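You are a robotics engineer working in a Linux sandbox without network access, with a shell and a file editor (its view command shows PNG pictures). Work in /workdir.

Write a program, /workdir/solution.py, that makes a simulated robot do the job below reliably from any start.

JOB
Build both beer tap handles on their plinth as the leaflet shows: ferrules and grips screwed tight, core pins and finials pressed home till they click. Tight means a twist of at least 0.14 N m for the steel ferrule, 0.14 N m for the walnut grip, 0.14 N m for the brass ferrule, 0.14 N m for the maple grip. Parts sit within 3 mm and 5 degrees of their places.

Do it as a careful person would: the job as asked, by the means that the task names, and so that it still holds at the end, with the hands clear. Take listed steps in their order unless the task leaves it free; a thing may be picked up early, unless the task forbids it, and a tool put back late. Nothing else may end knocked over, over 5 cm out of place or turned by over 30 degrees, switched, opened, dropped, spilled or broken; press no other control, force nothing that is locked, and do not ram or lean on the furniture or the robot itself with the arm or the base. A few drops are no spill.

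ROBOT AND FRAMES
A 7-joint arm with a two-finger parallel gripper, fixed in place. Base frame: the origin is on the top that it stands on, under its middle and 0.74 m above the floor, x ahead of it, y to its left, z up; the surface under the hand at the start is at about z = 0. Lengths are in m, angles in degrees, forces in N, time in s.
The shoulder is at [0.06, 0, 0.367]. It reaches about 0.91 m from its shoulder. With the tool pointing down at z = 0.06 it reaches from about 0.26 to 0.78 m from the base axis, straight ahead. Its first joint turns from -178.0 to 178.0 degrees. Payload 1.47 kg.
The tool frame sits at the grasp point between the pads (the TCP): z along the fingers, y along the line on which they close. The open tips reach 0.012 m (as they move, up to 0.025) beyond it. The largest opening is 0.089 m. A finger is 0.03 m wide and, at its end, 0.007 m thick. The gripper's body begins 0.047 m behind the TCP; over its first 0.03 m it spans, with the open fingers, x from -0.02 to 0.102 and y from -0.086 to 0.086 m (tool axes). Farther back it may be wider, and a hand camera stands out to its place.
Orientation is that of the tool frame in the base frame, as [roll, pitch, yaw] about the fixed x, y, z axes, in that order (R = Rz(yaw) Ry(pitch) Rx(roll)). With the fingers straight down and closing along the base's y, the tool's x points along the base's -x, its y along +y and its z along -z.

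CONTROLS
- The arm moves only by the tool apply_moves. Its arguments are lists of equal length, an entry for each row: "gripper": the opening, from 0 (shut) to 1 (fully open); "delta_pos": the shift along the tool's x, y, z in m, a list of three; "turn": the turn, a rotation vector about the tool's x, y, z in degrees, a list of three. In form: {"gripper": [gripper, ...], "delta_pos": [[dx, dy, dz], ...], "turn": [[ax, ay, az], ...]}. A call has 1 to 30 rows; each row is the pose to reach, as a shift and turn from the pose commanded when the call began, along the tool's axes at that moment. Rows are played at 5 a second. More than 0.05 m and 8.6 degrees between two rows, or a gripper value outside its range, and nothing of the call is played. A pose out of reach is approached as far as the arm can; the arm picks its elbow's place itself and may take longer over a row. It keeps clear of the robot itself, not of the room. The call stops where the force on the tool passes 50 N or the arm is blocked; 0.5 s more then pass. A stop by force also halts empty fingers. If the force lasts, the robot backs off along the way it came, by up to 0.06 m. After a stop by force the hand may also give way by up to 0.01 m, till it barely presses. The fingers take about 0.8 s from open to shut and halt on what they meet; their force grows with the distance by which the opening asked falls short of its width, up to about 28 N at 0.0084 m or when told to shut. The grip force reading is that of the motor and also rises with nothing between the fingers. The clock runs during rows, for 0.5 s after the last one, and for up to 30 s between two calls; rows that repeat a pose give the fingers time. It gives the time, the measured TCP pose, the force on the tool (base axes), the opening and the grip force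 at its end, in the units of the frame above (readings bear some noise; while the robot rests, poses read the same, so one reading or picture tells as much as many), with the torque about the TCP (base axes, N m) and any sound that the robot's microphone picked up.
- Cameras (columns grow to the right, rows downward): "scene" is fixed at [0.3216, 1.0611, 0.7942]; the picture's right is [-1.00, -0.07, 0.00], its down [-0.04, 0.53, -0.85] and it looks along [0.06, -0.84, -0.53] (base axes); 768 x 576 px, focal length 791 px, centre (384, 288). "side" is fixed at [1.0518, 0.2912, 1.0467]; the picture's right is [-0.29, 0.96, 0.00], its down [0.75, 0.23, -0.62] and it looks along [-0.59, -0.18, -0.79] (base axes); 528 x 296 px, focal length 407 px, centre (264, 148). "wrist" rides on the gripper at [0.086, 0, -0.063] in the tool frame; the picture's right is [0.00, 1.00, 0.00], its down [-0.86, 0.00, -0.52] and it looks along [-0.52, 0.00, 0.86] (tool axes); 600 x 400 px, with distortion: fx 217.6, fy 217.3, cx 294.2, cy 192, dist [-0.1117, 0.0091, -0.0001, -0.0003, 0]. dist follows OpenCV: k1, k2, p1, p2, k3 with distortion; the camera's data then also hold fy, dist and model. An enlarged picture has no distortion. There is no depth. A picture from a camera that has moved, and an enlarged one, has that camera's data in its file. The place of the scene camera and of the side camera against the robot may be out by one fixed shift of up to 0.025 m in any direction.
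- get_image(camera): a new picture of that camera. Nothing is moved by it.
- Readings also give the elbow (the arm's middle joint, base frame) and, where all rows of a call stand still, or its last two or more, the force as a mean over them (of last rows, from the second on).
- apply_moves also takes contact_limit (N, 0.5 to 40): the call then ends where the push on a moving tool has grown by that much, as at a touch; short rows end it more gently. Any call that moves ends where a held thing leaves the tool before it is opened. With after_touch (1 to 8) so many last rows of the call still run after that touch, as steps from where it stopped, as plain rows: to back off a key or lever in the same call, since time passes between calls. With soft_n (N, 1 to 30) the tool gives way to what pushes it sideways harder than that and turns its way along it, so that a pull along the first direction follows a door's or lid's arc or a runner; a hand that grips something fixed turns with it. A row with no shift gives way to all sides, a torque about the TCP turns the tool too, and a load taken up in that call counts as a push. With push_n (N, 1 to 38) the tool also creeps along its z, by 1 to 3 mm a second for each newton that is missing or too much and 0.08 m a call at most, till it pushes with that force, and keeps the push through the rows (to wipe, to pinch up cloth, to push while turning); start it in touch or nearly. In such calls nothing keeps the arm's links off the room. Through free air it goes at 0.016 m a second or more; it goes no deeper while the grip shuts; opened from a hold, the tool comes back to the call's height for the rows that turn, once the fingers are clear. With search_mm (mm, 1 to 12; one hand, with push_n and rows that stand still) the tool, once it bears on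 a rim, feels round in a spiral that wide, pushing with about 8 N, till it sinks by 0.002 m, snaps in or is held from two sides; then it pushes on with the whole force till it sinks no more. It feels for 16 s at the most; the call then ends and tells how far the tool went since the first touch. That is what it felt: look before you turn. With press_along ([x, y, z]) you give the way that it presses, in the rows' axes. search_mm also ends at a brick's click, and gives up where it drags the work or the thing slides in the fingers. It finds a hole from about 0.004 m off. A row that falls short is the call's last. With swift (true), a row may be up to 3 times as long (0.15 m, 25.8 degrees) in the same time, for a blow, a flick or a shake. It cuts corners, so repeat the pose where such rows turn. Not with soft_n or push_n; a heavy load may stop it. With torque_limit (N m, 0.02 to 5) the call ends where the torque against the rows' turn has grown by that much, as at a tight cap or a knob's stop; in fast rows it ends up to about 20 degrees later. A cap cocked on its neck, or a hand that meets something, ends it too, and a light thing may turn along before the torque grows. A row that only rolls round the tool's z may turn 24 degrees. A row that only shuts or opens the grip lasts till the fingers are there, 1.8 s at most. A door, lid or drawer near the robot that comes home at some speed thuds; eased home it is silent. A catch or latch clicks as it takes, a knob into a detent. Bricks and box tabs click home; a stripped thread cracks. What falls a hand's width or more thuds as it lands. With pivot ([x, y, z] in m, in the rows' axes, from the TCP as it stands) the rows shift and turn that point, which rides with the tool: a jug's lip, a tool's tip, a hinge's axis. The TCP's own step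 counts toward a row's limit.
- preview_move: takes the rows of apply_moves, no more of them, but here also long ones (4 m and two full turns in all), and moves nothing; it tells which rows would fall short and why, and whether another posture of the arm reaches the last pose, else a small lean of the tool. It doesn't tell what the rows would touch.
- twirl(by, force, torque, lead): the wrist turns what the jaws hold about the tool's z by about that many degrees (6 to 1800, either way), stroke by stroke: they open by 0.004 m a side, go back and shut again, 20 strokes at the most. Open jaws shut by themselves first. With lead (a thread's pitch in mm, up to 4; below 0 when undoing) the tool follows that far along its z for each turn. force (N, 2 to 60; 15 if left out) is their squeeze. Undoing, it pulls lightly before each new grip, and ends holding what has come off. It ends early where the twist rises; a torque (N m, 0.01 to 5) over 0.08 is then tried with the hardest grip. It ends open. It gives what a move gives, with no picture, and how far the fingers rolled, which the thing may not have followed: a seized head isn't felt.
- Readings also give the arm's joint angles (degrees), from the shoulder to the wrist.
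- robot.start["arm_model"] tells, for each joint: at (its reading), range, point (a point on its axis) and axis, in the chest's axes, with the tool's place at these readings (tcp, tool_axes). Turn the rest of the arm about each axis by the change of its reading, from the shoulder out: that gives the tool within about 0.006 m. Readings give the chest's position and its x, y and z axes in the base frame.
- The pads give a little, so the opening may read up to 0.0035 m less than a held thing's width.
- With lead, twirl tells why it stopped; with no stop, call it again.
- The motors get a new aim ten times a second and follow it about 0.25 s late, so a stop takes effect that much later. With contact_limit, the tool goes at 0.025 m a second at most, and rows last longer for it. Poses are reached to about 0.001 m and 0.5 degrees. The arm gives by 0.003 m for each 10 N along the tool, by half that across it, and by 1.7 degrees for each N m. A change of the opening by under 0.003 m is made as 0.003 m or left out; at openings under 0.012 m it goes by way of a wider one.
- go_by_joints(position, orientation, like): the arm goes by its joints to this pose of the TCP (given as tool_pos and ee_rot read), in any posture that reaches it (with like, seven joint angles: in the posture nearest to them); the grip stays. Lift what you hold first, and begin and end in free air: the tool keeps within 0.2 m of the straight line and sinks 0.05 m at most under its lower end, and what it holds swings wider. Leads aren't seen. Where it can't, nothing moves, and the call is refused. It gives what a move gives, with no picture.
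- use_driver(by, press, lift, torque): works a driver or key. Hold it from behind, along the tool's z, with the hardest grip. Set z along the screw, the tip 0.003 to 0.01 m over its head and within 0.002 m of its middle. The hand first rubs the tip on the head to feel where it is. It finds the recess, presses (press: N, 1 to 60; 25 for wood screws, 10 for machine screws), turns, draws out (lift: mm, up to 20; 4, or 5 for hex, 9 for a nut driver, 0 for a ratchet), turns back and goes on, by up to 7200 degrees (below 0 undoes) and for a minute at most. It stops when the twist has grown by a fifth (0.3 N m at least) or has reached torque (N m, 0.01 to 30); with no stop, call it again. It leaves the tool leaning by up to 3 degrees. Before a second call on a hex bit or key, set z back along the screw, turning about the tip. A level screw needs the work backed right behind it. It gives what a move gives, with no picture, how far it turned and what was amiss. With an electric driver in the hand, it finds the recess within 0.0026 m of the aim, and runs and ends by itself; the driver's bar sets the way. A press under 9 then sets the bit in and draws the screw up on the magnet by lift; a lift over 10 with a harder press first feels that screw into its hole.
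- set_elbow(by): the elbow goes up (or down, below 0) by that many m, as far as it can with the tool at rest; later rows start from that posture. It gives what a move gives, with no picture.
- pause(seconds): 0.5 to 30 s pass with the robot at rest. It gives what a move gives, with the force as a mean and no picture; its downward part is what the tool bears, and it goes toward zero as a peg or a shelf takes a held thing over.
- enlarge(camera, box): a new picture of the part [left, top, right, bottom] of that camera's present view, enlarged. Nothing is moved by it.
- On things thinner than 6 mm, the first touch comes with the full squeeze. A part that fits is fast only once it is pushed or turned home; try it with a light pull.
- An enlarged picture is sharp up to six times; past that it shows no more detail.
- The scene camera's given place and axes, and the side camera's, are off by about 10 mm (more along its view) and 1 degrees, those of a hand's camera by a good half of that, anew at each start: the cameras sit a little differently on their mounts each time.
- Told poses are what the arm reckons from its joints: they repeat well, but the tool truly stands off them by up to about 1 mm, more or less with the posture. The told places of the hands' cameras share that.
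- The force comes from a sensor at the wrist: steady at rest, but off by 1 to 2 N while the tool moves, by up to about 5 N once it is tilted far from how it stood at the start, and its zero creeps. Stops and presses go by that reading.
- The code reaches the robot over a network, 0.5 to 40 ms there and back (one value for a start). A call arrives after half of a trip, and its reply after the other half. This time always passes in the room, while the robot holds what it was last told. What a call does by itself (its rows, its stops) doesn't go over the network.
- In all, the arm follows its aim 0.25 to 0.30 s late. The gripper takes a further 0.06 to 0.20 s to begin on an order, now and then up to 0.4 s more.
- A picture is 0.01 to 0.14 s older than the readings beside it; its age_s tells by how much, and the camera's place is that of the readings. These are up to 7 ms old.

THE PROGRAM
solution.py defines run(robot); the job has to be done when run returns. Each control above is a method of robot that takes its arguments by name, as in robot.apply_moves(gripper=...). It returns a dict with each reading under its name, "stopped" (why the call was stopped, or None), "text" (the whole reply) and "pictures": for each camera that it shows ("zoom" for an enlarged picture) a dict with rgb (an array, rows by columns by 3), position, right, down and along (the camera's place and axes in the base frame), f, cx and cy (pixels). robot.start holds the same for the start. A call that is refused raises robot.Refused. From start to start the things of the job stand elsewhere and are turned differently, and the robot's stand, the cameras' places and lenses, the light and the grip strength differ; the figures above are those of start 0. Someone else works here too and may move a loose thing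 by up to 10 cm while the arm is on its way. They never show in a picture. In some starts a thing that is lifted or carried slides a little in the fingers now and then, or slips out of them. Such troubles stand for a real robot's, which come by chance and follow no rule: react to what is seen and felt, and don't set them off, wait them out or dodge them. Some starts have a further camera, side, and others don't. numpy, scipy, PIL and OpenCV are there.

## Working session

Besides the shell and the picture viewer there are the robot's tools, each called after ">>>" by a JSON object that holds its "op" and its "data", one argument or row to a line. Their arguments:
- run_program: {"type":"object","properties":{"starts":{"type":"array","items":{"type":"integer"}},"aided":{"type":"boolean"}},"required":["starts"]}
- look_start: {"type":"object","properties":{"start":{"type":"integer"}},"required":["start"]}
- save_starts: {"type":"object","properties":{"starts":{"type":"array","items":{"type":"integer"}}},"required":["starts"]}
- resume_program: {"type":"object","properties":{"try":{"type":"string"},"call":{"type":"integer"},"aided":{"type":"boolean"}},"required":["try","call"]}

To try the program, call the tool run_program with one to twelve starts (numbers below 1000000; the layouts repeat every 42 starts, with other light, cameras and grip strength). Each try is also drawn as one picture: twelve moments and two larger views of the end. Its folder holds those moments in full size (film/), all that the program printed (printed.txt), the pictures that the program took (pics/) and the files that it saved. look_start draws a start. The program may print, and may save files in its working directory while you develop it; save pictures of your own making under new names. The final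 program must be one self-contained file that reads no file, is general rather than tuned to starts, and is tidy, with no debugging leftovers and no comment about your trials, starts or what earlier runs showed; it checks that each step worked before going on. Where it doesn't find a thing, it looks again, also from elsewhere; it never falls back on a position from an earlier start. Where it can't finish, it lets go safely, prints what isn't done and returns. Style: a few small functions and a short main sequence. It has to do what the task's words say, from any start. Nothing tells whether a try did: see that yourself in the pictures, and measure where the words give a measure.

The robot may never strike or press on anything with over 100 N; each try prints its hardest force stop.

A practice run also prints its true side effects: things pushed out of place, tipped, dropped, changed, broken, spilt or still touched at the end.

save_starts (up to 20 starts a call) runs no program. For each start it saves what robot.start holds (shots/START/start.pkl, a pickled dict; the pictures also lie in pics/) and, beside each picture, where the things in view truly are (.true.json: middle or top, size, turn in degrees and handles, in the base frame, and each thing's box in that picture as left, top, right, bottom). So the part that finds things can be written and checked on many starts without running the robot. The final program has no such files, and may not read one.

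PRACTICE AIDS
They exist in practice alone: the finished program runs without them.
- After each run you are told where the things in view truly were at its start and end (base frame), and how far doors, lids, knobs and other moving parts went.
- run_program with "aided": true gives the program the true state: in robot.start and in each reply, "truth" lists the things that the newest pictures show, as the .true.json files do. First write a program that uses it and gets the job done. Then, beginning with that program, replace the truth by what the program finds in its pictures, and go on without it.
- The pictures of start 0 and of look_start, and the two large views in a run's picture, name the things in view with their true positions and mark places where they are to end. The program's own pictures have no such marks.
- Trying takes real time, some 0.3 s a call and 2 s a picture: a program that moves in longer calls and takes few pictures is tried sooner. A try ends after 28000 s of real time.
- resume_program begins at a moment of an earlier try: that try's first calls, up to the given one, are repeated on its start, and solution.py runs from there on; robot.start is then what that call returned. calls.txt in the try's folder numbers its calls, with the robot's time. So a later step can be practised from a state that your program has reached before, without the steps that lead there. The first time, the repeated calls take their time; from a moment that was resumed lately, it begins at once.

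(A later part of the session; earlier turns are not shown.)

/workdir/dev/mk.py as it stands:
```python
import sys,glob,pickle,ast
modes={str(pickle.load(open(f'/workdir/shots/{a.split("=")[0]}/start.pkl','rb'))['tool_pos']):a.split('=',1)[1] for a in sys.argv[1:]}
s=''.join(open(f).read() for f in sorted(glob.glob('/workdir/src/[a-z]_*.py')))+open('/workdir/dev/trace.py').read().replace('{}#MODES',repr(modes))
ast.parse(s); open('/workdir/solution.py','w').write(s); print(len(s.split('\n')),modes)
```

```bash
cd /workdir && grep -A40 CRASH runs/041_start5/events.txt | grep -v "~\|\^" | tail -14 | cut -c1-160; cat src/d_view.py
```

```text
    try: r=f(*a,**k)
  File "solution.py", line 1673, in straighten
    job.things[finial.name] = seen_on_handle(job, finial, 35) or job.things[finial.name]
  File "solution.py", line 1769, in w
    try: r=f(*a,**k)
  File "solution.py", line 1593, in seen_on_handle
    rotation, place = best_poses(shape, views, [np.eye(3)], places, MM)[0]
  File "solution.py", line 879, in best_poses
    scores = search(shape, views, rotations, places, blur)
  File "solution.py", line 389, in search
    pixels = view.project(points[some] - middle + places[:, None])
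IndexError: index 0 is out of bounds for axis 0 with size 0

367 END mem 358 cpu 223 t 653.9

# ---------------------------------------------------------------- pictures

class View:
    """An enlarged (distortion-free) picture of the hand camera; mount is the camera's error, shared by all views."""

    def __init__(self, picture, mount):
        axes = np.column_stack([picture["right"], picture["down"], picture["along"]])
        self.told_axes, self.told_eye = Rotation.from_matrix(axes).as_matrix(), np.array(picture["position"])
        self.mount, self.f = mount, picture["f"]
        self.middle = np.array([picture["cx"], picture["cy"]]) - 0.5
        self.size = np.array(picture["rgb"].shape[1::-1])
        red, green, blue = np.log(picture["rgb"].astype(np.float32) + 12).transpose(2, 0, 1)
        self.tones = cv2.GaussianBlur(np.dstack([(red + 2 * green + blue) / 4, red - green, blue - green]), (0, 0), 0.9)
        dx, dy = (cv2.Sobel(self.tones, cv2.CV_32F, *order) / 8 for order in ((1, 0), (0, 1)))
        power = np.sum(dx * dx + dy * dy, axis=2)
        self.faint = max(0.012, 2.5 * float(np.sqrt(np.median(power))))
        doubled = np.dstack([np.sum(dx * dx - dy * dy, axis=2), 2 * np.sum(dx * dy, axis=2)])
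        across = np.arctan2(doubled[..., 1], doubled[..., 0]) / 2
        step = np.dstack([np.cos(across), np.sin(across)])
        pixels = np.dstack(np.meshgrid(*map(np.arange, self.size)))
        crest = (power >= self.read(power, pixels + step)) & (power > self.read(power, pixels - step))
        self.crests = doubled * (crest / (power + self.faint ** 2))[..., None].astype(np.float32)
        self.blur, self.spread = None, None

    @property
    def axes(self):
        return self.told_axes @ Rotation.from_rotvec(self.mount[:3]).as_matrix()

    @property
    def eye(self):
        return self.told_eye + self.told_axes @ self.mount[3:]

    def project(self, points):
        local = (points - self.eye) @ self.axes
        return self.middle + self.f * local[..., :2] / np.maximum(local[..., 2:], 0.01)

    def pixel_size(self, point):
        return max((point - self.eye) @ self.axes[:, 2], 0.01) / self.f

    def shows(self, pixels, margin=2):
        return np.all((pixels > margin) & (pixels < self.size - 1 - margin), axis=-1)

    @staticmethod
    def read(image, pixels):
        flat = pixels.reshape(-1, 2).astype(np.float32)
        flat = np.pad(flat, ((0, -len(flat) % 512), (0, 0))).reshape(-1, 512, 2)
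        values = cv2.remap(image, flat, None, cv2.INTER_LINEAR)
        return values.reshape(-1, *image.shape[2:])[:pixels.size // 2].reshape(pixels.shape[:-1] + image.shape[2:])

    def edges(self, blur):
        """Edge directions as doubled angles, of length 1 on a clear edge and spread over blur pixels."""
        blur = max(1.0, round(2 * blur) / 2)
        if blur != self.blur:
            spread = cv2.GaussianBlur(self.crests, (0, 0), blur) * (2.5 * blur)
            self.blur, self.spread = blur, spread / np.maximum(cv2.magnitude(*cv2.split(spread)), 1)[..., None]
        return self.spread

    def outline(self, shape, rotation, place):
        """The shape's outline: points, their unit normals in the picture, and which lie on the silhouette."""
        point, tangent, outward = (v @ rotation.T for v in shape.outline((self.eye - place) @ rotation))
        pixel, along, out = self.project(place + point + MM * np.array([0 * point, tangent, outward]))
        normal = unit(along - pixel)[:, ::-1] * [1, -1]
        normal *= np.where(np.sum(normal * (out - pixel), axis=1) < 0, -1, 1)[:, None]
        return place + point, normal, outward.any(axis=1)

    def edge_match(self, pixels, normals, blur):
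        doubled = np.column_stack([normals[:, 0] ** 2 - normals[:, 1] ** 2, 2 * normals[:, 0] * normals[:, 1]])
        return np.einsum("...nk,nk->...n", self.read(self.edges(blur), pixels), doubled.astype(np.float32))

    def edge_offsets(self, pixels, normals, reach):
        """How far along each normal the likeliest edge lies, in pixels, and how clear it is."""
        steps = span(reach + 2, 1)
        lanes = np.array([-1.5, 0, 1.5])[:, None, None, None] * (normals[:, ::-1] * [1, -1])[:, None]
        tones = self.read(self.tones, pixels[:, None] + steps[:, None] * normals[:, None] + lanes).mean(0)
        slope = norm(tones[:, 2:] - tones[:, :-2], axis=2) / 2
        before, here, after = slope[:, :-2], slope[:, 1:-1], slope[:, 2:]
        offset = steps[2:-2] + (before - after) / np.minimum(2 * (before - 2 * here + after), -1e-9)
        clear = here / (here + 1.5 * self.faint) * ((here >= before) & (here > after) & (here > 0.4 * self.faint))
        best = np.arange(len(pixels)), np.argmax(clear * np.exp(-(steps[2:-2] / reach) ** 2), axis=1)
        return offset[best] * (clear[best] > 0), clear[best]


# ---------------------------------------------------------------- fitting shapes to pictures

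class Thing:
    """A shape at a pose; freedom holds, as rows, the turns and shifts that a fit may give it."""

    def __init__(self, name, shape, place, rotation, freedom=np.eye(6)):
        self.name, self.shape, self.place, self.rotation, self.freedom = name, shape, place, rotation, freedom
        self.score = self.evidence = 0.0

    @property
    def axis(self):
        return self.rotation[:, 2]

    def at(self, local):
        return self.place + local @ self.rotation.T

    def covers(self, points):
        return self.shape.inside((points - self.place) @ self.rotation)


ON_BENCH = np.eye(6)[[2, 3, 4]]


def edge_equations(thing, view, slip, reach):
    """Linear equations that draw the outline onto the edges; columns: thing's twist, mount's twist, view's slip."""
    points, normals, _ = view.outline(thing.shape, thing.rotation, thing.place)
    pixels, size = view.project(points) + slip * view.f, view.pixel_size(thing.place)
    reach = max(reach / size, 1.5)
    seen = view.shows(pixels, reach + 3)
    if seen.sum() < 10:
        return np.zeros((0, 14)), np.zeros(0)
    points, normals = points[seen], normals[seen]
    offset, clear = view.edge_offsets(pixels[seen], normals, reach)
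    local = (points - view.eye) @ view.axes
    pull = np.column_stack([normals, -np.sum(normals * local[:, :2], axis=1) / local[:, 2]]) / local[:, 2:]
    world = pull @ view.axes.T
    rows = np.hstack([np.cross(points - thing.place, world), world, -np.cross(local, pull), -pull, normals]) * view.f
    weight = np.sqrt(clear / (1 + (3 * offset / reach) ** 2)) / max(reach, 2)
    return rows * weight[:, None], offset * weight


def best_slip(thing, view, reach):
    """The shift of the whole outline, up to reach (m), that lays it best on the picture's edges."""
    points, normals, _ = view.outline(thing.shape, thing.rotation, thing.place)
    size = view.pixel_size(thing.place)
    shifts = grid(*[span(reach, reach / 12)] * 2) / size
    match = view.edge_match(view.project(points[::2]) + shifts[:, None], normals[::2], reach / 12 / size)
    return shifts[match.sum(1).argmax()] / view.f


def fit(things, views, reaches, calibrate=False, astray=0):
    """Move the things (and, if asked, the camera's mount) till their outlines lie on the pictures' edges.

    With astray, each picture may at first show the first thing that far (m) from where it is expected.
    """
    starts = np.cumsum([6 + 2 * len(views)] + [len(thing.freedom) for thing in things])
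    slips = np.array([best_slip(things[0], view, astray) if astray else (0.0, 0.0) for view in views])
    mount = views[0].mount
    prior = np.r_[np.array([0.01, 0.01, 0.01, 0.007, 0.007, 0.012]) * (1 if calibrate else 1e-5), np.full(slips.size, 0.0015)] ** -2
    for reach in reaches:
        matrix = np.diag(np.r_[prior, np.concatenate([t.freedom ** 2 @ ([20] * 3 + [2e4] * 3) for t in things])])
        target = np.r_[-prior * np.r_[mount * calibrate, slips.ravel()], np.zeros(starts[-1] - starts[0])]
        for (i, thing), (k, view) in itertools.product(enumerate(things), enumerate(views)):
            rows, offsets = edge_equations(thing, view, slips[k], reach * MM)
            rows = np.hstack([rows[:, :6] @ thing.freedom.T, rows[:, 6:]])
            columns = np.r_[starts[i]:starts[i + 1], 0:6, 6 + 2 * k, 7 + 2 * k]
            matrix[np.ix_(columns, columns)] += rows.T @ rows
            target[columns] += rows.T @ offsets
        step = np.linalg.solve(matrix, target)
        mount += step[:6] * calibrate
        slips += step[6:starts[0]].reshape(-1, 2)
        for i, thing in enumerate(things):
            twist = step[starts[i]:starts[i + 1]] @ thing.freedom
            thing.rotation = Rotation.from_rotvec(twist[:3]).as_matrix() @ thing.rotation
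            thing.place = thing.place + twist[3:]
    for thing in things:
        match = np.concatenate([outline_match(thing, *pair) for pair in zip(views, slips)] + [[0]])
        thing.score, thing.evidence = match.mean(), np.sum(match - 0.3) / len(views)
    return slips


def outline_match(thing, view, slip):
    points, normals, _ = view.outline(thing.shape, thing.rotation, thing.place)
    pixels = view.project(points) + slip * view.f
    return view.edge_match(pixels, normals, 0.5 * MM / view.pixel_size(thing.place))[view.shows(pixels)]


def search(shape, views, rotations, places, blur, samples=60):
    """How well the outline matches the pictures' edges, for each rotation (rows) and place to rest on (columns)."""
    middle = places.mean(0)
    total, count = np.zeros((2, len(rotations), len(places)))
    for view, (i, rotation) in itertools.product(views, enumerate(rotations)):
        points, normals, _ = view.outline(shape, rotation, middle + shape.rest(rotation) * Z)
        some = np.linspace(0, len(points) - 1, samples).astype(int)
        pixels = view.project(points[some] - middle + places[:, None])
        total[i] += view.edge_match(pixels, normals[some], blur / view.pixel_size(middle)).sum(1)
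        count[i] += view.shows(pixels).sum(1)
    return total / (count + samples / 4)
```

```bash
cd /workdir && python3 dev/mk.py
```

```text
1879 {}
```

>>> {"op": "run_program", "data": {
  "starts": [124,94,95,96,97,98,99],
  "aided": true
}}

```text
start 124: the program ran to its end; ended at 1560 s after 811 calls; force stops 0; side effects: none; picture: runs/042_start124/film.png
truly, at the start (base frame, m): red collar middle [0.588, -0.117, 0.006], turned 47.0 degrees; white collar middle [0.455, 0.044, 0.02], turned 80.0 degrees; wooden barrel middle [0.364, 0.162, 0.021], turned -71.0 degrees; black collar middle [0.119, -0.524, 0.006], turned -18.0 degrees; blue collar middle [0.307, -0.295, 0.006], turned -76.0 degrees; wooden hop cone middle [0.188, -0.445, 0.035], turned 125.0 degrees; steel ferrule middle [0.469, -0.083, 0.027], turned 102.0 degrees; walnut grip middle [0.362, -0.053, 0.015], turned 62.0 degrees; steel core pin middle [0.498, -0.067, 0.063], turned 45.0 degrees; steel finial middle [0.297, 0.123, 0.015], turned 110.0 degrees; brass ferrule middle [0.309, -0.222, 0.013], turned 131.0 degrees; maple grip middle [-0.045, -0.363, 0.016], turned -120.0 degrees; brass core pin middle [0.212, -0.401, 0.063], turned 40.0 degrees; brass finial middle [0.044, -0.41, 0.016], turned 8.0 degrees; hop handle rack middle [0.148, -0.326, 0.02], turned -140.0 degrees; tap handle leaflet middle [0.464, -0.351, 0.133], turned -135.0 degrees
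truly, at the end (base frame, m): red collar middle [0.31, -0.124, 0.116], turned -23.0 degrees; white collar middle [0.31, -0.124, 0.17], turned 41.0 degrees; wooden barrel middle [0.31, -0.124, 0.143], turned -79.0 degrees; black collar middle [0.237, -0.197, 0.116], turned 28.0 degrees; blue collar middle [0.236, -0.197, 0.17], turned -15.0 degrees; wooden hop cone middle [0.236, -0.197, 0.143], turned 173.0 degrees; steel ferrule middle [0.31, -0.124, 0.043], turned -179.0 degrees; walnut grip middle [0.31, -0.124, 0.079], turned 51.0 degrees; steel core pin middle [0.31, -0.124, 0.141], turned 30.0 degrees; steel finial middle [0.31, -0.123, 0.191], turned 59.0 degrees; brass ferrule middle [0.237, -0.197, 0.043], turned 166.0 degrees; maple grip middle [0.237, -0.197, 0.079], turned 106.0 degrees; brass core pin middle [0.236, -0.197, 0.141], turned 63.0 degrees; brass finial middle [0.235, -0.197, 0.193], turned 56.0 degrees; barrel handle rack middle [0.429, 0.002, 0.02], turned -135.0 degrees
walnut grip: it slipped; trying again
Both tap handles are built.

start 94: the program ran to its end; ended at 1620 s after 840 calls; force stops 0; side effects: none; picture: runs/042_start94/film.png
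truly, at the start (base frame, m): red collar middle [0.261, 0.029, 0.006], turned -147.0 degrees; white collar middle [0.101, 0.441, 0.006], turned -30.0 degrees; wooden barrel middle [0.339, 0.218, 0.021], turned -166.0 degrees; black collar middle [0.327, 0.484, 0.02], turned 148.0 degrees; blue collar middle [0.087, 0.368, 0.006], turned -14.0 degrees; wooden hop cone middle [0.423, 0.639, 0.021], turned 34.0 degrees; steel ferrule middle [0.188, 0.472, 0.013], turned -136.0 degrees; walnut grip middle [-0.11, 0.267, 0.016], turned -89.0 degrees; steel core pin middle [0.008, 0.281, 0.063], turned -136.0 degrees; steel finial middle [0.296, 0.267, 0.015], turned 174.0 degrees; brass ferrule middle [0.323, 0.314, 0.013], turned 68.0 degrees; maple grip middle [0.301, 0.654, 0.016], turned -99.0 degrees; brass core pin middle [0.325, 0.583, 0.063], turned -137.0 degrees; brass finial middle [0.501, 0.589, 0.016], turned 45.0 degrees; barrel handle rack middle [0.076, 0.21, 0.02], turned 44.0 degrees; hop handle rack middle [0.392, 0.511, 0.02], turned 43.0 degrees
truly, at the end (base frame, m): red collar middle [0.185, 0.336, 0.116], turned -81.0 degrees; white collar middle [0.184, 0.336, 0.17], turned 6.0 degrees; wooden barrel middle [0.184, 0.336, 0.143], turned -111.0 degrees; black collar middle [0.258, 0.409, 0.116], turned 153.0 degrees; blue collar middle [0.258, 0.409, 0.17], turned -34.0 degrees; wooden hop cone middle [0.258, 0.409, 0.143], turned 43.0 degrees; steel ferrule middle [0.184, 0.336, 0.043], turned -174.0 degrees; walnut grip middle [0.184, 0.336, 0.079], turned -131.0 degrees; steel core pin middle [0.184, 0.336, 0.141], turned -163.0 degrees; steel finial middle [0.184, 0.336, 0.191], turned -164.0 degrees; brass ferrule middle [0.258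, 0.409, 0.043], turned -104.0 degrees; maple grip middle [0.258, 0.409, 0.079], turned 169.0 degrees; brass core pin middle [0.258, 0.409, 0.141], turned -131.0 degrees; brass finial middle [0.259, 0.409, 0.193], turned 57.0 degrees; barrel handle rack middle [0.076, 0.21, 0.02], turned 44.0 degrees
red collar: it slipped; trying again
white collar: it slipped; trying again
Both tap handles are built.

start 95: the program ran to its end; ended at 1586 s after 780 calls; force stops 0; side effects: none; picture: runs/042_start95/film.png
truly, at the start (base frame, m): red collar middle [0.34, 0.029, 0.006], turned -40.0 degrees; white collar middle [0.672, 0.134, 0.006], turned -104.0 degrees; wooden barrel middle [0.221, -0.016, 0.021], turned 60.0 degrees; black collar middle [0.27, -0.055, 0.006], turned 38.0 degrees; blue collar middle [0.394, -0.198, 0.006], turned 25.0 degrees; wooden hop cone middle [0.273, -0.373, 0.021], turned 153.0 degrees; steel ferrule middle [0.36, 0.145, 0.013], turned 140.0 degrees; walnut grip middle [0.463, 0.082, 0.029], turned 23.0 degrees; steel core pin middle [0.569, 0.003, 0.063], turned 45.0 degrees; steel finial middle [0.497, -0.044, 0.015], turned -106.0 degrees; brass ferrule middle [0.347, -0.229, 0.013], turned -44.0 degrees; maple grip middle [0.17, -0.398, 0.016], turned -101.0 degrees; brass core pin middle [0.251, -0.315, 0.063], turned 45.0 degrees; brass finial middle [0.246, -0.231, 0.03], turned 172.0 degrees; tap handle leaflet middle [0.542, -0.273, 0.133], turned -136.0 degrees; hop handle rack middle [0.182, -0.245, 0.02], turned -135.0 degrees
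truly, at the end (base frame, m): red collar middle [0.381, -0.053, 0.116], turned -56.0 degrees; white collar middle [0.381, -0.053, 0.17], turned -124.0 degrees; wooden barrel middle [0.381, -0.053, 0.143], turned 37.0 degrees; black collar middle [0.307, -0.127, 0.116], turned -83.0 degrees; blue collar middle [0.307, -0.127, 0.17], turned -13.0 degrees; wooden hop cone middle [0.307, -0.127, 0.143], turned -174.0 degrees; steel ferrule middle [0.381, -0.053, 0.043], turned -152.0 degrees; walnut grip middle [0.381, -0.053, 0.079], turned 95.0 degrees; steel core pin middle [0.381, -0.053, 0.141], turned 36.0 degrees; steel finial middle [0.381, -0.053, 0.191], turned -1.0 degrees; brass ferrule middle [0.308, -0.127, 0.043], turned 167.0 degrees; maple grip middle [0.308, -0.127, 0.079], turned 65.0 degrees; brass finial middle [0.307, -0.127, 0.193], turned -163.0 degrees; hop handle rack middle [0.181, -0.246, 0.02], turned -135.0 degrees; tap handle leaflet middle [0.542, -0.273, 0.133], turned -136.0 degrees
Both tap handles are built.

start 96: the program ran to its end; ended at 1782 s after 950 calls; force stops 0; side effects: none; picture: runs/042_start96/film.png
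truly, at the start (base frame, m): red collar middle [0.232, 0.063, 0.006], turned -102.0 degrees; white collar middle [-0.028, -0.172, 0.006], turned -129.0 degrees; wooden barrel middle [0.332, -0.031, 0.021], turned -60.0 degrees; black collar middle [0.039, -0.199, 0.006], turned -103.0 degrees; blue collar middle [-0.154, -0.308, 0.006], turned 141.0 degrees; wooden hop cone middle [0.144, -0.425, 0.021], turned 49.0 degrees; steel ferrule middle [0.422, -0.25, 0.013], turned -71.0 degrees; walnut grip middle [0.199, -0.093, 0.03], turned -37.0 degrees; steel core pin middle [0.313, -0.211, 0.063], turned 44.0 degrees; steel finial middle [0.232, -0.403, 0.015], turned -46.0 degrees; brass ferrule middle [0.081, -0.603, 0.013], turned 80.0 degrees; maple grip middle [0.065, -0.438, 0.028], turned -72.0 degrees; brass core pin middle [0.071, -0.508, 0.063], turned 50.0 degrees; brass finial middle [0.015, -0.613, 0.016], turned 137.0 degrees; hop handle rack middle [-0.005, -0.446, 0.02], turned -130.0 degrees; tap handle leaflet middle [0.322, -0.492, 0.133], turned -135.0 degrees
truly, at the end (base frame, m): red collar middle [0.169, -0.265, 0.116], turned 163.0 degrees; white collar middle [0.169, -0.264, 0.17], turned -88.0 degrees; wooden barrel middle [0.169, -0.265, 0.143], turned -112.0 degrees; black collar middle [0.095, -0.339, 0.116], turned -102.0 degrees; blue collar middle [0.095, -0.338, 0.17], turned 178.0 degrees; wooden hop cone middle [0.095, -0.339, 0.143], turned 74.0 degrees; steel ferrule middle [0.169, -0.265, 0.043], turned 95.0 degrees; walnut grip middle [0.169, -0.265, 0.079], turned 70.0 degrees; steel core pin middle [0.169, -0.265, 0.141], turned 11.0 degrees; steel finial middle [0.169, -0.265, 0.191], turned 100.0 degrees; brass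 ferrule middle [0.095, -0.339, 0.043], turned -66.0 degrees; maple grip middle [0.095, -0.339, 0.079], turned -71.0 degrees; brass core pin middle [0.095, -0.338, 0.141], turned 50.0 degrees; brass finial middle [0.095, -0.338, 0.193], turned 141.0 degrees; barrel handle rack middle [0.245, -0.14, 0.02], turned -136.0 degrees; tap handle leaflet middle [0.322, -0.492, 0.133], turned -135.0 degrees
brass ferrule: it slipped; trying again
Both tap handles are built.

start 97: the program ran to its end; ended at 1715 s after 867 calls; force stops 0; side effects: none; picture: runs/042_start97/film.png
truly, at the start (base frame, m): red collar middle [0.637, 0.054, 0.016], turned 103.0 degrees; white collar middle [0.211, 0.014, 0.006], turned -99.0 degrees; wooden barrel middle [0.535, 0.097, 0.035], turned 167.0 degrees; black collar middle [0.295, -0.439, 0.006], turned 35.0 degrees; blue collar middle [0.111, -0.318, 0.014], turned -157.0 degrees; wooden hop cone middle [0.249, -0.29, 0.035], turned 105.0 degrees; steel ferrule middle [0.388, 0.173, 0.013], turned 58.0 degrees; walnut grip middle [0.565, -0.058, 0.023], turned -81.0 degrees; steel core pin middle [0.575, 0.009, 0.063], turned 45.0 degrees; steel finial middle [0.318, -0.01, 0.015], turned 178.0 degrees; brass ferrule middle [0.325, 0.062, 0.013], turned 172.0 degrees; maple grip middle [0.371, -0.154, 0.016], turned 121.0 degrees; brass core pin middle [0.204, -0.317, 0.063], turned 31.0 degrees; brass finial middle [0.399, -0.207, 0.016], turned -23.0 degrees; tap handle leaflet middle [0.562, -0.259, 0.133], turned -136.0 degrees; barrel handle rack middle [0.506, 0.078, 0.02], turned -135.0 degrees
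truly, at the end (base frame, m): red collar middle [0.381, -0.053, 0.116], turned 19.0 degrees; white collar middle [0.38, -0.053, 0.17], turned -115.0 degrees; wooden barrel middle [0.381, -0.053, 0.143], turned 146.0 degrees; black collar middle [0.307, -0.126, 0.116], turned 71.0 degrees; blue collar middle [0.307, -0.126, 0.17], turned -93.0 degrees; wooden hop cone middle [0.307, -0.126, 0.143], turned 87.0 degrees; steel ferrule middle [0.381, -0.053, 0.043], turned 174.0 degrees; walnut grip middle [0.381, -0.053, 0.079], turned 125.0 degrees; steel core pin middle [0.381, -0.053, 0.141], turned 36.0 degrees; steel finial middle [0.381, -0.053, 0.191], turned 25.0 degrees; brass ferrule middle [0.308, -0.127, 0.043], turned 92.0 degrees; maple grip middle [0.308, -0.127, 0.079], turned 166.0 degrees; brass core pin middle [0.307, -0.126, 0.142], turned 83.0 degrees; brass finial middle [0.306, -0.126, 0.193], turned -72.0 degrees; barrel handle rack middle [0.506, 0.078, 0.02], turned -135.0 degrees; tap handle leaflet middle [0.562, -0.259, 0.133], turned -136.0 degrees
Both tap handles are built.

start 98: the program ran to its end; ended at 1436 s after 698 calls; force stops 0; side effects: none; picture: runs/042_start98/film.png
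truly, at the start (base frame, m): red collar middle [0.139, 0.283, 0.02], turned 93.0 degrees; white collar middle [0.27, 0.428, 0.006], turned 17.0 degrees; wooden barrel middle [0.23, 0.022, 0.021], turned -104.0 degrees; black collar middle [0.799, 0.211, 0.006], turned -172.0 degrees; blue collar middle [0.398, 0.3, 0.006], turned -110.0 degrees; wooden hop cone middle [0.557, 0.299, 0.021], turned -172.0 degrees; steel ferrule middle [0.329, 0.052, 0.013], turned -85.0 degrees; walnut grip middle [0.284, 0.284, 0.015], turned 111.0 degrees; steel core pin middle [0.181, 0.294, 0.063], turned 177.0 degrees; steel finial middle [0.388, 0.033, 0.015], turned 50.0 degrees; brass ferrule middle [0.381, 0.114, 0.013], turned -33.0 degrees; maple grip middle [0.544, 0.216, 0.019], turned 143.0 degrees; brass core pin middle [0.634, 0.25, 0.063], turned 172.0 degrees; brass finial middle [0.715, 0.277, 0.016], turned -64.0 degrees; tap handle leaflet middle [0.53, 0.459, 0.133], turned 1.0 degrees; hop handle rack middle [0.62, 0.153, 0.02], turned -8.0 degrees
truly, at the end (base frame, m): red collar middle [0.368, 0.207, 0.116], turned 114.0 degrees; white collar middle [0.368, 0.207, 0.17], turned -119.0 degrees; wooden barrel middle [0.368, 0.207, 0.143], turned -71.0 degrees; black collar middle [0.472, 0.207, 0.116], turned -158.0 degrees; blue collar middle [0.472, 0.207, 0.17], turned -116.0 degrees; wooden hop cone middle [0.472, 0.207, 0.143], turned -105.0 degrees; steel ferrule middle [0.368, 0.207, 0.043], turned 158.0 degrees; walnut grip middle [0.368, 0.207, 0.079], turned 166.0 degrees; steel core pin middle [0.368, 0.207, 0.141], turned 158.0 degrees; steel finial middle [0.368, 0.206, 0.191], turned 82.0 degrees; brass ferrule middle [0.472, 0.207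, 0.043], turned 151.0 degrees; maple grip middle [0.472, 0.207, 0.079], turned -58.0 degrees; brass core pin middle [0.472, 0.207, 0.141], turned -162.0 degrees; brass finial middle [0.472, 0.208, 0.193], turned -80.0 degrees; barrel handle rack middle [0.175, 0.196, 0.02], turned -3.0 degrees
Both tap handles are built.

start 99: the program ran to its end; ended at 1582 s after 832 calls; force stops 0; side effects: none; picture: runs/042_start99/film.png
truly, at the start (base frame, m): red collar middle [0.06, 0.369, 0.006], turned 168.0 degrees; white collar middle [0.491, 0.44, 0.006], turned -69.0 degrees; wooden barrel middle [0.439, 0.2, 0.021], turned 62.0 degrees; black collar middle [0.207, 0.04, 0.006], turned -44.0 degrees; blue collar middle [0.187, 0.208, 0.006], turned -164.0 degrees; wooden hop cone middle [0.37, 0.126, 0.021], turned -104.0 degrees; steel ferrule middle [0.368, 0.331, 0.013], turned 163.0 degrees; walnut grip middle [0.16, 0.106, 0.016], turned -78.0 degrees; steel core pin middle [0.397, 0.418, 0.063], turned 92.0 degrees; steel finial middle [0.348, 0.536, 0.015], turned 39.0 degrees; brass ferrule middle [0.414, -0.13, 0.027], turned 25.0 degrees; maple grip middle [0.224, 0.168, 0.016], turned -166.0 degrees; brass core pin middle [0.405, -0.075, 0.063], turned 93.0 degrees; brass finial middle [0.457, 0.0, 0.014], turned 92.0 degrees; tap handle leaflet middle [0.576, 0.18, 0.133], turned -90.0 degrees; hop handle rack middle [0.307, -0.081, 0.02], turned -87.0 degrees
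truly, at the end (base frame, m): red collar middle [0.307, 0.232, 0.116], turned 121.0 degrees; white collar middle [0.306, 0.232, 0.17], turned -122.0 degrees; wooden barrel middle [0.306, 0.232, 0.143], turned -38.0 degrees; black collar middle [0.307, 0.128, 0.116], turned -41.0 degrees; blue collar middle [0.307, 0.129, 0.17], turned 163.0 degrees; wooden hop cone middle [0.307, 0.129, 0.143], turned -77.0 degrees; steel ferrule middle [0.307, 0.232, 0.043], turned -146.0 degrees; walnut grip middle [0.307, 0.232, 0.079], turned -133.0 degrees; steel core pin middle [0.307, 0.233, 0.141], turned 88.0 degrees; steel finial middle [0.307, 0.233, 0.191], turned 24.0 degrees; brass ferrule middle [0.307, 0.128, 0.043], turned -113.0 degrees; maple grip middle [0.307, 0.128, 0.079], turned 68.0 degrees; brass finial middle [0.307, 0.13, 0.193], turned -19.0 degrees; tap handle leaflet middle [0.576, 0.18, 0.133], turned -90.0 degrees; hop handle rack middle [0.307, -0.081, 0.02], turned -87.0 degrees
Both tap handles are built.
```

```bash
cd /workdir; N=25 python3 dev/ev.py 042 | grep -v "on handle off\|NOT seen\|TROUBLE in .* it slipped" | cut -c1-220; cat dev/ev.py; grep -h "pushed foot" runs/042_start97/events.txt; grep -h "on handle off.*pin" runs/042_start9[5-9]/events.txt | cut -c1-150
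```

```text
== 042_start94 done 14 grasps 22 searches 4 840 END mem 368 cpu 235 t 1619.5
   393 TOUCH OFF (NOT on) maple grip held now [-0.3 0. 43.3]
   514 ! seat go_by_joints heard: thud ; stopped: the held thing left the tool
   638 ! seat go_by_joints heard: thud ; stopped: the held thing left the tool
   790 pushed foot 172.6 clicks 0 NOT
   824 MODE straightened steel finial off [-0.8 0.3 0.5]
   839 MODE straightened brass finial off [ 0.6 -0.3 0.5]
== 042_start95 done 14 grasps 21 searches 7 780 END mem 373 cpu 250 t 1585.5
   779 MODE straightened steel finial off [ 0.5 -0.6 -0.1]
   779 MODE straightened brass finial off [-0.8 -0.4 0.5]
== 042_start96 done 14 grasps 24 searches 4 950 END mem 372 cpu 260 t 1781.5
   180 NOT still there steel ferrule
   348 ! seat go_by_joints stopped: the held thing left the tool
   949 MODE straightened steel finial off [0.5 0.3 0.8]
   949 MODE straightened brass finial off [-0. 0.1 1.4]
== 042_start97 done 14 grasps 22 searches 6 867 END mem 372 cpu 283 t 1714.9
   202 NOT still there steel ferrule
   866 MODE straightened steel finial off [-0.2 0.8 0.5]
   866 MODE straightened brass finial off [-1.1 0.5 0.2]
== 042_start98 done 14 grasps 18 searches 6 698 END mem 324 cpu 198 t 1435.5
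   682 MODE straightened steel finial off [-0.6 0.2 0.5]
   697 MODE straightened brass finial off [-0.7 0.9 0.5]
== 042_start99 done 14 grasps 22 searches 5 832 END mem 366 cpu 230 t 1582.5
   216 NOT still there brass ferrule
   816 MODE straightened steel finial off [-0.7 0.3 1.6]
   831 MODE straightened brass finial off [-0.5 0.8 1.8]
== 042_start124 done 14 grasps 21 searches 2 811 END mem 415 cpu 223 t 1560.5
   296 ! set_down apply_moves heard: thud
   298 ! set_down apply_moves stopped in row 1: the held thing left the tool
   565 NOT still there barrel
   810 MODE straightened steel finial off [-0.1 0. 0. ]
   810 MODE straightened brass finial off [-1.1 -0.3 0.6]
import sys,glob,re
"anomalies of a batch"
for f in sorted(glob.glob(f'/workdir/runs/{sys.argv[1]}_start*/events.txt'),key=lambda f:int(re.search(r'start(\d+)',f)[1])):
    if sys.argv[2:] and re.search(r'start(\d+)',f)[1] not in sys.argv[2:]: continue
    L=open(f).read().split('\n'); print('==',f.split('/')[-2],'done',sum(' DONE ' in l for l in L),'grasps',sum(' grasp ' in l for l in L),'searches',sum(' search ' in l for l in L),L[-2][:60]); k=0
    for l in L:
        l=re.sub(r'; hardest press[^;]*','',re.sub(r' +',' ',l))
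        m=re.search(r'on handle off \[(.*?)\].* m (\S+)',l)
        odd=m and (max(abs(float(x)) for x in m[1].split())>1.6 or float(m[2])<.5)
        m=re.search(r'inspect.* tilt (\d+) .* m (\S+) err \[(.*?)\] tt (\d+)',l)
        odd=odd or m and float(m[2])>.4 and (max(abs(float(x)) for x in m[3].split())>3.5 or min(abs(int(m[1])-int(m[4])),abs(180-int(m[1])-int(m[4])))>12) and 'finial:' not in l
        if odd or re.search(r'TROUBLE|NOT|CRASH|Error|MODE|DROP|! (?!seat apply_moves search)|missing \[.+\]|REFUSED|File ',l):
            k+=1
            if k<=int(__import__('os').environ.get('N',14)): print('  ',l[:175])
    if k>14: print('   ...',k)
516 pushed foot 90.8 clicks 1
555 pushed foot 90.8 clicks 1
801 pushed foot 175.7 clicks 1
843 pushed foot 172.2 clicks 1
431 on handle off [-1.9  0.   1. ] steel pin at [378.5 -53.8 142. ] tilt 0 sc 0.43 m 0.58 err [-1.5 -0.8  0. ] tt 2
476 on handle off [-2.1  0.2  0.1] brass pin at [ 304.9 -127.3  141.1] tilt 0 sc 0.58 m 0.73 err [-2.1 -0.3  0.1] tt 1
643 on handle off [-0.4  2.1  2.1] steel pin at [ 168.  -261.6  143.1] tilt 0 sc 0.61 m 0.76 err [-1.   2.4  0.1] tt 2
692 on handle off [0.1 0.8 1.1] brass pin at [  95.1 -336.5  142.1] tilt 0 sc 0.60 m 0.75 err [0.1 1.5 0.1] tt 1
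525 on handle off [-1.2  1.4  0.8] steel pin at [379.5 -51.4 141.8] tilt 0 sc 0.50 m 0.61 err [-0.5  1.6 -0.2] tt 1
564 on handle off [-0.9  1.5  0.1] brass pin at [ 306.  -124.6  141.1] tilt 0 sc 0.63 m 0.75 err [-1.   1.4  0.1] tt 1
402 on handle off [-1.6 -0.5  0.9] steel pin at [367.1 206.7 141.9] tilt 0 sc 0.59 m 0.73 err [-0.9  0.7  0.9] tt 1
447 on handle off [-1.3  0.4  1. ] brass pin at [471.4 207.9 142. ] tilt 0 sc 0.66 m 0.80 err [-0.6  0.9 -0. ] tt 1
480 on handle off [-2.9 -1.3  2. ] steel pin at [304.1 232.8 143. ] tilt 0 sc 0.46 m 0.61 err [-1.9  0.8  1. ] tt 2
496 on handle off [-2.4 -1.5  2.5] steel pin at [304.6 232.6 143.5] tilt 0 sc 0.53 m 0.67 err [-1.4  0.6  1.5] tt 1
542 on handle off [-0.2  0.3  0.8] brass pin at [307.  130.4 141.8] tilt 0 sc 0.73 m 0.88 err [-0.   1.4  0.8] tt 1
```

>>> {"op": "run_program", "data": {
  "starts": [100,101,102,103,104,105,106],
  "aided": true
}}

```text
start 100: the program ran to its end; ended at 1567 s after 914 calls; force stops 0; side effects: none; picture: runs/043_start100/film.png
truly, at the start (base frame, m): red collar middle [0.329, 0.419, 0.006], turned 60.0 degrees; white collar middle [0.349, 0.213, 0.006], turned -173.0 degrees; wooden barrel middle [0.229, 0.129, 0.021], turned 18.0 degrees; black collar middle [0.5, 0.419, 0.006], turned 144.0 degrees; blue collar middle [0.44, 0.402, 0.006], turned 93.0 degrees; wooden hop cone middle [0.613, 0.156, 0.033], turned 174.0 degrees; steel ferrule middle [0.354, 0.134, 0.013], turned -124.0 degrees; walnut grip middle [0.17, 0.147, 0.016], turned -49.0 degrees; steel core pin middle [0.195, 0.42, 0.063], turned -174.0 degrees; steel finial middle [0.069, 0.359, 0.015], turned -149.0 degrees; brass ferrule middle [0.538, 0.355, 0.013], turned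 101.0 degrees; maple grip middle [0.465, 0.225, 0.016], turned -96.0 degrees; brass core pin middle [0.67, 0.337, 0.063], turned 174.0 degrees; brass finial middle [0.713, 0.327, 0.03], turned -118.0 degrees; barrel handle rack middle [0.205, 0.322, 0.02], turned 6.0 degrees; tap handle leaflet middle [0.42, 0.576, 0.133], turned 0.0 degrees
truly, at the end (base frame, m): red collar middle [0.368, 0.307, 0.116], turned 67.0 degrees; white collar middle [0.368, 0.307, 0.17], turned -153.0 degrees; wooden barrel middle [0.368, 0.307, 0.143], turned 27.0 degrees; black collar middle [0.472, 0.307, 0.116], turned 141.0 degrees; blue collar middle [0.472, 0.307, 0.17], turned 79.0 degrees; wooden hop cone middle [0.472, 0.307, 0.143], turned -161.0 degrees; steel ferrule middle [0.368, 0.307, 0.043], turned 7.0 degrees; walnut grip middle [0.368, 0.307, 0.079], turned 159.0 degrees; steel core pin middle [0.368, 0.307, 0.141], turned 159.0 degrees; steel finial middle [0.368, 0.306, 0.191], turned 171.0 degrees; brass ferrule middle [0.472, 0.307, 0.043], turned -93.0 degrees; maple grip middle [0.472, 0.307, 0.079], turned 164.0 degrees; brass core pin middle [0.472, 0.307, 0.141], turned -174.0 degrees; brass finial middle [0.473, 0.308, 0.193], turned -68.0 degrees; barrel handle rack middle [0.205, 0.322, 0.02], turned 6.0 degrees; tap handle leaflet middle [0.42, 0.576, 0.133], turned 0.0 degrees
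steel ferrule: it slipped; trying again
maple grip: it slipped; trying again
Both tap handles are built.

start 101: the program ran to its end; ended at 1584 s after 831 calls; force stops 0; side effects: none; picture: runs/043_start101/film.png
truly, at the start (base frame, m): red collar middle [0.157, -0.146, 0.006], turned 132.0 degrees; white collar middle [0.085, -0.377, 0.006], turned -11.0 degrees; wooden barrel middle [0.416, -0.194, 0.035], turned 25.0 degrees; black collar middle [0.404, -0.712, 0.006], turned -177.0 degrees; blue collar middle [0.224, -0.702, 0.02], turned 131.0 degrees; wooden hop cone middle [0.187, -0.317, 0.021], turned -145.0 degrees; steel ferrule middle [0.355, -0.219, 0.027], turned 145.0 degrees; walnut grip middle [0.408, -0.429, 0.016], turned 25.0 degrees; steel core pin middle [0.4, -0.144, 0.063], turned 100.0 degrees; steel finial middle [0.229, -0.086, 0.015], turned 172.0 degrees; brass ferrule middle [0.275, -0.658, 0.027], turned -36.0 degrees; maple grip middle [0.381, -0.356, 0.015], turned -100.0 degrees; brass core pin middle [0.319, -0.665, 0.063], turned 69.0 degrees; brass finial middle [0.197, -0.436, 0.016], turned -135.0 degrees; barrel handle rack middle [0.303, -0.16, 0.02], turned -80.0 degrees; tap handle leaflet middle [0.575, -0.412, 0.133], turned -89.0 degrees
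truly, at the end (base frame, m): red collar middle [0.307, -0.368, 0.116], turned 81.0 degrees; white collar middle [0.307, -0.368, 0.17], turned 18.0 degrees; wooden barrel middle [0.307, -0.368, 0.143], turned 19.0 degrees; black collar middle [0.307, -0.472, 0.116], turned 118.0 degrees; blue collar middle [0.307, -0.472, 0.17], turned 152.0 degrees; wooden hop cone middle [0.307, -0.472, 0.143], turned -137.0 degrees; steel ferrule middle [0.307, -0.368, 0.043], turned 179.0 degrees; walnut grip middle [0.307, -0.368, 0.079], turned 104.0 degrees; steel core pin middle [0.307, -0.368, 0.141], turned 68.0 degrees; steel finial middle [0.306, -0.368, 0.191], turned -161.0 degrees; brass ferrule middle [0.307, -0.472, 0.043], turned -171.0 degrees; maple grip middle [0.307, -0.472, 0.079], turned 76.0 degrees; brass core pin middle [0.307, -0.472, 0.141], turned 56.0 degrees; brass finial middle [0.306, -0.473, 0.193], turned -132.0 degrees; hop handle rack middle [0.227, -0.63, 0.02], turned -111.0 degrees
Both tap handles are built.

start 102: the program ran to its end; ended at 1587 s after 774 calls; force stops 0; side effects: none; picture: runs/043_start102/film.png
truly, at the start (base frame, m): red collar middle [0.257, 0.079, 0.006], turned 109.0 degrees; white collar middle [0.227, -0.016, 0.006], turned 26.0 degrees; wooden barrel middle [0.504, 0.022, 0.021], turned -60.0 degrees; black collar middle [0.081, -0.361, 0.006], turned -32.0 degrees; blue collar middle [0.319, -0.153, 0.006], turned -123.0 degrees; wooden hop cone middle [0.221, -0.351, 0.021], turned -129.0 degrees; steel ferrule middle [0.394, -0.101, 0.013], turned 31.0 degrees; walnut grip middle [0.367, 0.062, 0.015], turned 40.0 degrees; steel core pin middle [0.599, 0.073, 0.063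], turned 58.0 degrees; steel finial middle [0.453, 0.2, 0.027], turned -166.0 degrees; brass ferrule middle [0.118, -0.309, 0.013], turned -165.0 degrees; maple grip middle [0.324, -0.228, 0.015], turned -23.0 degrees; brass core pin middle [0.212, -0.278, 0.063], turned 40.0 degrees; brass finial middle [0.187, 0.063, 0.016], turned -59.0 degrees; tap handle leaflet middle [0.499, -0.245, 0.133], turned -135.0 degrees; hop handle rack middle [0.148, -0.203, 0.02], turned -140.0 degrees
truly, at the end (base frame, m): red collar middle [0.345, -0.018, 0.116], turned 76.0 degrees; white collar middle [0.345, -0.017, 0.17], turned -24.0 degrees; wooden barrel middle [0.346, -0.017, 0.143], turned -123.0 degrees; black collar middle [0.272, -0.091, 0.116], turned 26.0 degrees; blue collar middle [0.273, -0.091, 0.17], turned -111.0 degrees; wooden hop cone middle [0.273, -0.091, 0.143], turned -94.0 degrees; steel ferrule middle [0.346, -0.018, 0.043], turned 119.0 degrees; walnut grip middle [0.346, -0.018, 0.079], turned 118.0 degrees; steel core pin middle [0.346, -0.018, 0.141], turned 43.0 degrees; steel finial middle [0.346, -0.017, 0.191], turned 166.0 degrees; brass ferrule middle [0.272, -0.091, 0.043], turned -8.0 degrees; maple grip middle [0.272, -0.091, 0.079], turned 53.0 degrees; brass core pin middle [0.272, -0.091, 0.141], turned 78.0 degrees; brass finial middle [0.272, -0.091, 0.193], turned -129.0 degrees; hop handle rack middle [0.148, -0.203, 0.02], turned -140.0 degrees; tap handle leaflet middle [0.499, -0.245, 0.133], turned -135.0 degrees
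Both tap handles are built.

start 103: the program ran to its end; ended at 1619 s after 829 calls; force stops 0; side effects: none; picture: runs/043_start103/film.png
truly, at the start (base frame, m): red collar middle [0.378, 0.311, 0.006], turned -138.0 degrees; white collar middle [0.262, 0.605, 0.006], turned 116.0 degrees; wooden barrel middle [0.246, 0.336, 0.021], turned -106.0 degrees; black collar middle [0.37, 0.149, 0.006], turned 97.0 degrees; blue collar middle [0.432, 0.155, 0.006], turned 73.0 degrees; wooden hop cone middle [0.243, 0.176, 0.021], turned 66.0 degrees; steel ferrule middle [0.132, 0.555, 0.013], turned 125.0 degrees; walnut grip middle [0.11, 0.261, 0.016], turned 150.0 degrees; steel core pin middle [0.37, 0.491, 0.063], turned 88.0 degrees; steel finial middle [0.435, 0.3, 0.015], turned -171.0 degrees; brass ferrule middle [0.386, 0.223, 0.013], turned 3.0 degrees; maple grip middle [0.402, -0.029, 0.03], turned -142.0 degrees; brass core pin middle [0.422, 0.034, 0.063], turned 87.0 degrees; brass finial middle [0.369, 0.07, 0.028], turned -143.0 degrees; barrel handle rack middle [0.272, 0.494, 0.02], turned -92.0 degrees; tap handle leaflet middle [0.576, 0.28, 0.133], turned -90.0 degrees
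truly, at the end (base frame, m): red collar middle [0.307, 0.332, 0.116], turned -94.0 degrees; white collar middle [0.307, 0.332, 0.17], turned 99.0 degrees; wooden barrel middle [0.307, 0.332, 0.143], turned 145.0 degrees; black collar middle [0.307, 0.228, 0.116], turned 57.0 degrees; blue collar middle [0.307, 0.228, 0.17], turned 57.0 degrees; wooden hop cone middle [0.307, 0.228, 0.143], turned 107.0 degrees; steel ferrule middle [0.307, 0.332, 0.043], turned 114.0 degrees; walnut grip middle [0.307, 0.332, 0.079], turned 40.0 degrees; steel core pin middle [0.307, 0.332, 0.141], turned 105.0 degrees; steel finial middle [0.307, 0.332, 0.191], turned -177.0 degrees; brass ferrule middle [0.307, 0.228, 0.043], turned 136.0 degrees; maple grip middle [0.307, 0.228, 0.079], turned -123.0 degrees; brass core pin middle [0.307, 0.228, 0.141], turned 126.0 degrees; brass finial middle [0.306, 0.229, 0.193], turned -122.0 degrees; tap handle leaflet middle [0.576, 0.28, 0.133], turned -90.0 degrees; hop handle rack middle [0.324, 0.038, 0.02], turned -93.0 degrees
maple grip: it slipped; trying again
red collar: it slipped; trying again
Both tap handles are built.

start 104: the program ran to its end; ended at 1531 s after 777 calls; force stops 0; side effects: none; picture: runs/043_start104/film.png
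truly, at the start (base frame, m): red collar middle [0.214, 0.618, 0.006], turned 161.0 degrees; white collar middle [0.197, 0.269, 0.006], turned 48.0 degrees; wooden barrel middle [0.312, 0.463, 0.035], turned 78.0 degrees; black collar middle [0.363, -0.089, 0.006], turned -71.0 degrees; blue collar middle [0.439, 0.349, 0.006], turned -2.0 degrees; wooden hop cone middle [0.466, -0.007, 0.021], turned -52.0 degrees; steel ferrule middle [0.133, 0.518, 0.013], turned 56.0 degrees; walnut grip middle [0.448, 0.259, 0.016], turned 4.0 degrees; steel core pin middle [0.372, 0.477, 0.063], turned 87.0 degrees; steel finial middle [0.449, 0.531, 0.015], turned -161.0 degrees; brass ferrule middle [0.217, 0.183, 0.013], turned 176.0 degrees; maple grip middle [0.366, 0.186, 0.015], turned -20.0 degrees; brass core pin middle [0.42, 0.059, 0.063], turned 85.0 degrees; brass finial middle [0.236, -0.064, 0.016], turned 10.0 degrees; barrel handle rack middle [0.275, 0.482, 0.02], turned -93.0 degrees
truly, at the end (base frame, m): red collar middle [0.307, 0.332, 0.116], turned 151.0 degrees; white collar middle [0.307, 0.332, 0.17], turned 39.0 degrees; wooden barrel middle [0.307, 0.332, 0.143], turned 109.0 degrees; black collar middle [0.307, 0.228, 0.116], turned -16.0 degrees; blue collar middle [0.306, 0.227, 0.17], turned -19.0 degrees; wooden hop cone middle [0.306, 0.228, 0.143], turned -7.0 degrees; steel ferrule middle [0.307, 0.332, 0.043], turned 160.0 degrees; walnut grip middle [0.307, 0.332, 0.079], turned -32.0 degrees; steel finial middle [0.307, 0.332, 0.191], turned -156.0 degrees; brass ferrule middle [0.307, 0.228, 0.043], turned 179.0 degrees; maple grip middle [0.307, 0.228, 0.079], turned -118.0 degrees; brass core pin middle [0.307, 0.228, 0.141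], turned 117.0 degrees; brass finial middle [0.306, 0.228, 0.193], turned 58.0 degrees; tap handle leaflet middle [0.584, 0.255, 0.133], turned -90.0 degrees; hop handle rack middle [0.322, 0.068, 0.02], turned -95.0 degrees
Both tap handles are built.

start 105: the program ran to its end; ended at 1594 s after 816 calls; force stops 0; side effects: none; picture: runs/043_start105/film.png
truly, at the start (base frame, m): red collar middle [0.309, 0.053, 0.006], turned 169.0 degrees; white collar middle [0.127, -0.392, 0.006], turned 98.0 degrees; wooden barrel middle [0.161, -0.099, 0.02], turned -91.0 degrees; black collar middle [0.222, -0.416, 0.006], turned 159.0 degrees; blue collar middle [0.423, -0.497, 0.015], turned -100.0 degrees; wooden hop cone middle [0.239, -0.289, 0.021], turned 173.0 degrees; steel ferrule middle [0.404, 0.014, 0.013], turned -178.0 degrees; walnut grip middle [0.374, -0.246, 0.016], turned -141.0 degrees; steel core pin middle [0.415, -0.103, 0.063], turned 88.0 degrees; steel finial middle [0.311, -0.111, 0.029], turned -105.0 degrees; brass ferrule middle [0.386, -0.422, 0.013], turned -48.0 degrees; maple grip middle [0.432, -0.339, 0.016], turned 44.0 degrees; brass core pin middle [0.398, -0.567, 0.063], turned 92.0 degrees; brass finial middle [0.446, -0.623, 0.016], turned -103.0 degrees; barrel handle rack middle [0.317, -0.1, 0.02], turned -92.0 degrees; tap handle leaflet middle [0.576, -0.32, 0.133], turned -90.0 degrees
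truly, at the end (base frame, m): red collar middle [0.307, -0.268, 0.116], turned 113.0 degrees; white collar middle [0.307, -0.268, 0.17], turned 134.0 degrees; wooden barrel middle [0.307, -0.268, 0.143], turned -59.0 degrees; black collar middle [0.307, -0.372, 0.116], turned -171.0 degrees; blue collar middle [0.307, -0.372, 0.17], turned 24.0 degrees; wooden hop cone middle [0.307, -0.372, 0.143], turned -76.0 degrees; steel ferrule middle [0.307, -0.268, 0.043], turned 64.0 degrees; walnut grip middle [0.307, -0.268, 0.079], turned 80.0 degrees; steel core pin middle [0.307, -0.268, 0.141], turned 55.0 degrees; steel finial middle [0.307, -0.268, 0.191], turned -127.0 degrees; brass ferrule middle [0.307, -0.372, 0.043], turned 67.0 degrees; maple grip middle [0.307, -0.372, 0.079], turned 46.0 degrees; brass core pin middle [0.307, -0.372, 0.141], turned 96.0 degrees; brass finial middle [0.307, -0.372, 0.193], turned -148.0 degrees; tap handle leaflet middle [0.576, -0.32, 0.133], turned -90.0 degrees; barrel handle rack middle [0.318, -0.1, 0.02], turned -91.0 degrees
Both tap handles are built.

start 106: the program ran to its end; ended at 1459 s after 749 calls; force stops 0; side effects: none; picture: runs/043_start106/film.png
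truly, at the start (base frame, m): red collar middle [0.329, -0.186, 0.008], turned 3.0 degrees; white collar middle [0.214, -0.223, 0.006], turned 132.0 degrees; wooden barrel middle [0.124, -0.294, 0.021], turned 63.0 degrees; black collar middle [0.452, -0.68, 0.006], turned -25.0 degrees; blue collar middle [0.41, -0.52, 0.006], turned -88.0 degrees; wooden hop cone middle [0.155, -0.472, 0.033], turned 77.0 degrees; steel ferrule middle [0.317, -0.07, 0.027], turned -179.0 degrees; walnut grip middle [0.437, -0.28, 0.016], turned 70.0 degrees; steel core pin middle [0.378, -0.08, 0.063], turned 85.0 degrees; steel finial middle [0.248, 0.017, 0.015], turned 143.0 degrees; brass ferrule middle [0.383, -0.225, 0.013], turned 103.0 degrees; maple grip middle [0.454, -0.444, 0.016], turned 10.0 degrees; brass core pin middle [0.329, -0.548, 0.063], turned 77.0 degrees; brass finial middle [0.365, -0.312, 0.016], turned -75.0 degrees; barrel handle rack middle [0.28, -0.072, 0.02], turned -95.0 degrees; tap handle leaflet middle [0.582, -0.316, 0.133], turned -89.0 degrees
truly, at the end (base frame, m): red collar middle [0.307, -0.267, 0.116], turned -120.0 degrees; white collar middle [0.307, -0.268, 0.17], turned 146.0 degrees; wooden barrel middle [0.307, -0.268, 0.143], turned 89.0 degrees; black collar middle [0.307, -0.372, 0.116], turned -3.0 degrees; blue collar middle [0.306, -0.373, 0.17], turned -85.0 degrees; wooden hop cone middle [0.307, -0.372, 0.143], turned 105.0 degrees; steel ferrule middle [0.307, -0.268, 0.043], turned 14.0 degrees; walnut grip middle [0.307, -0.268, 0.079], turned -179.0 degrees; steel core pin middle [0.307, -0.267, 0.141], turned 51.0 degrees; steel finial middle [0.306, -0.267, 0.191], turned 11.0 degrees; brass ferrule middle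 [0.307, -0.372, 0.043], turned -134.0 degrees; maple grip middle [0.307, -0.372, 0.079], turned -139.0 degrees; brass core pin middle [0.307, -0.372, 0.141], turned 81.0 degrees; brass finial middle [0.307, -0.373, 0.193], turned -130.0 degrees; hop handle rack middle [0.233, -0.526, 0.02], turned -102.0 degrees
Both tap handles are built.
```

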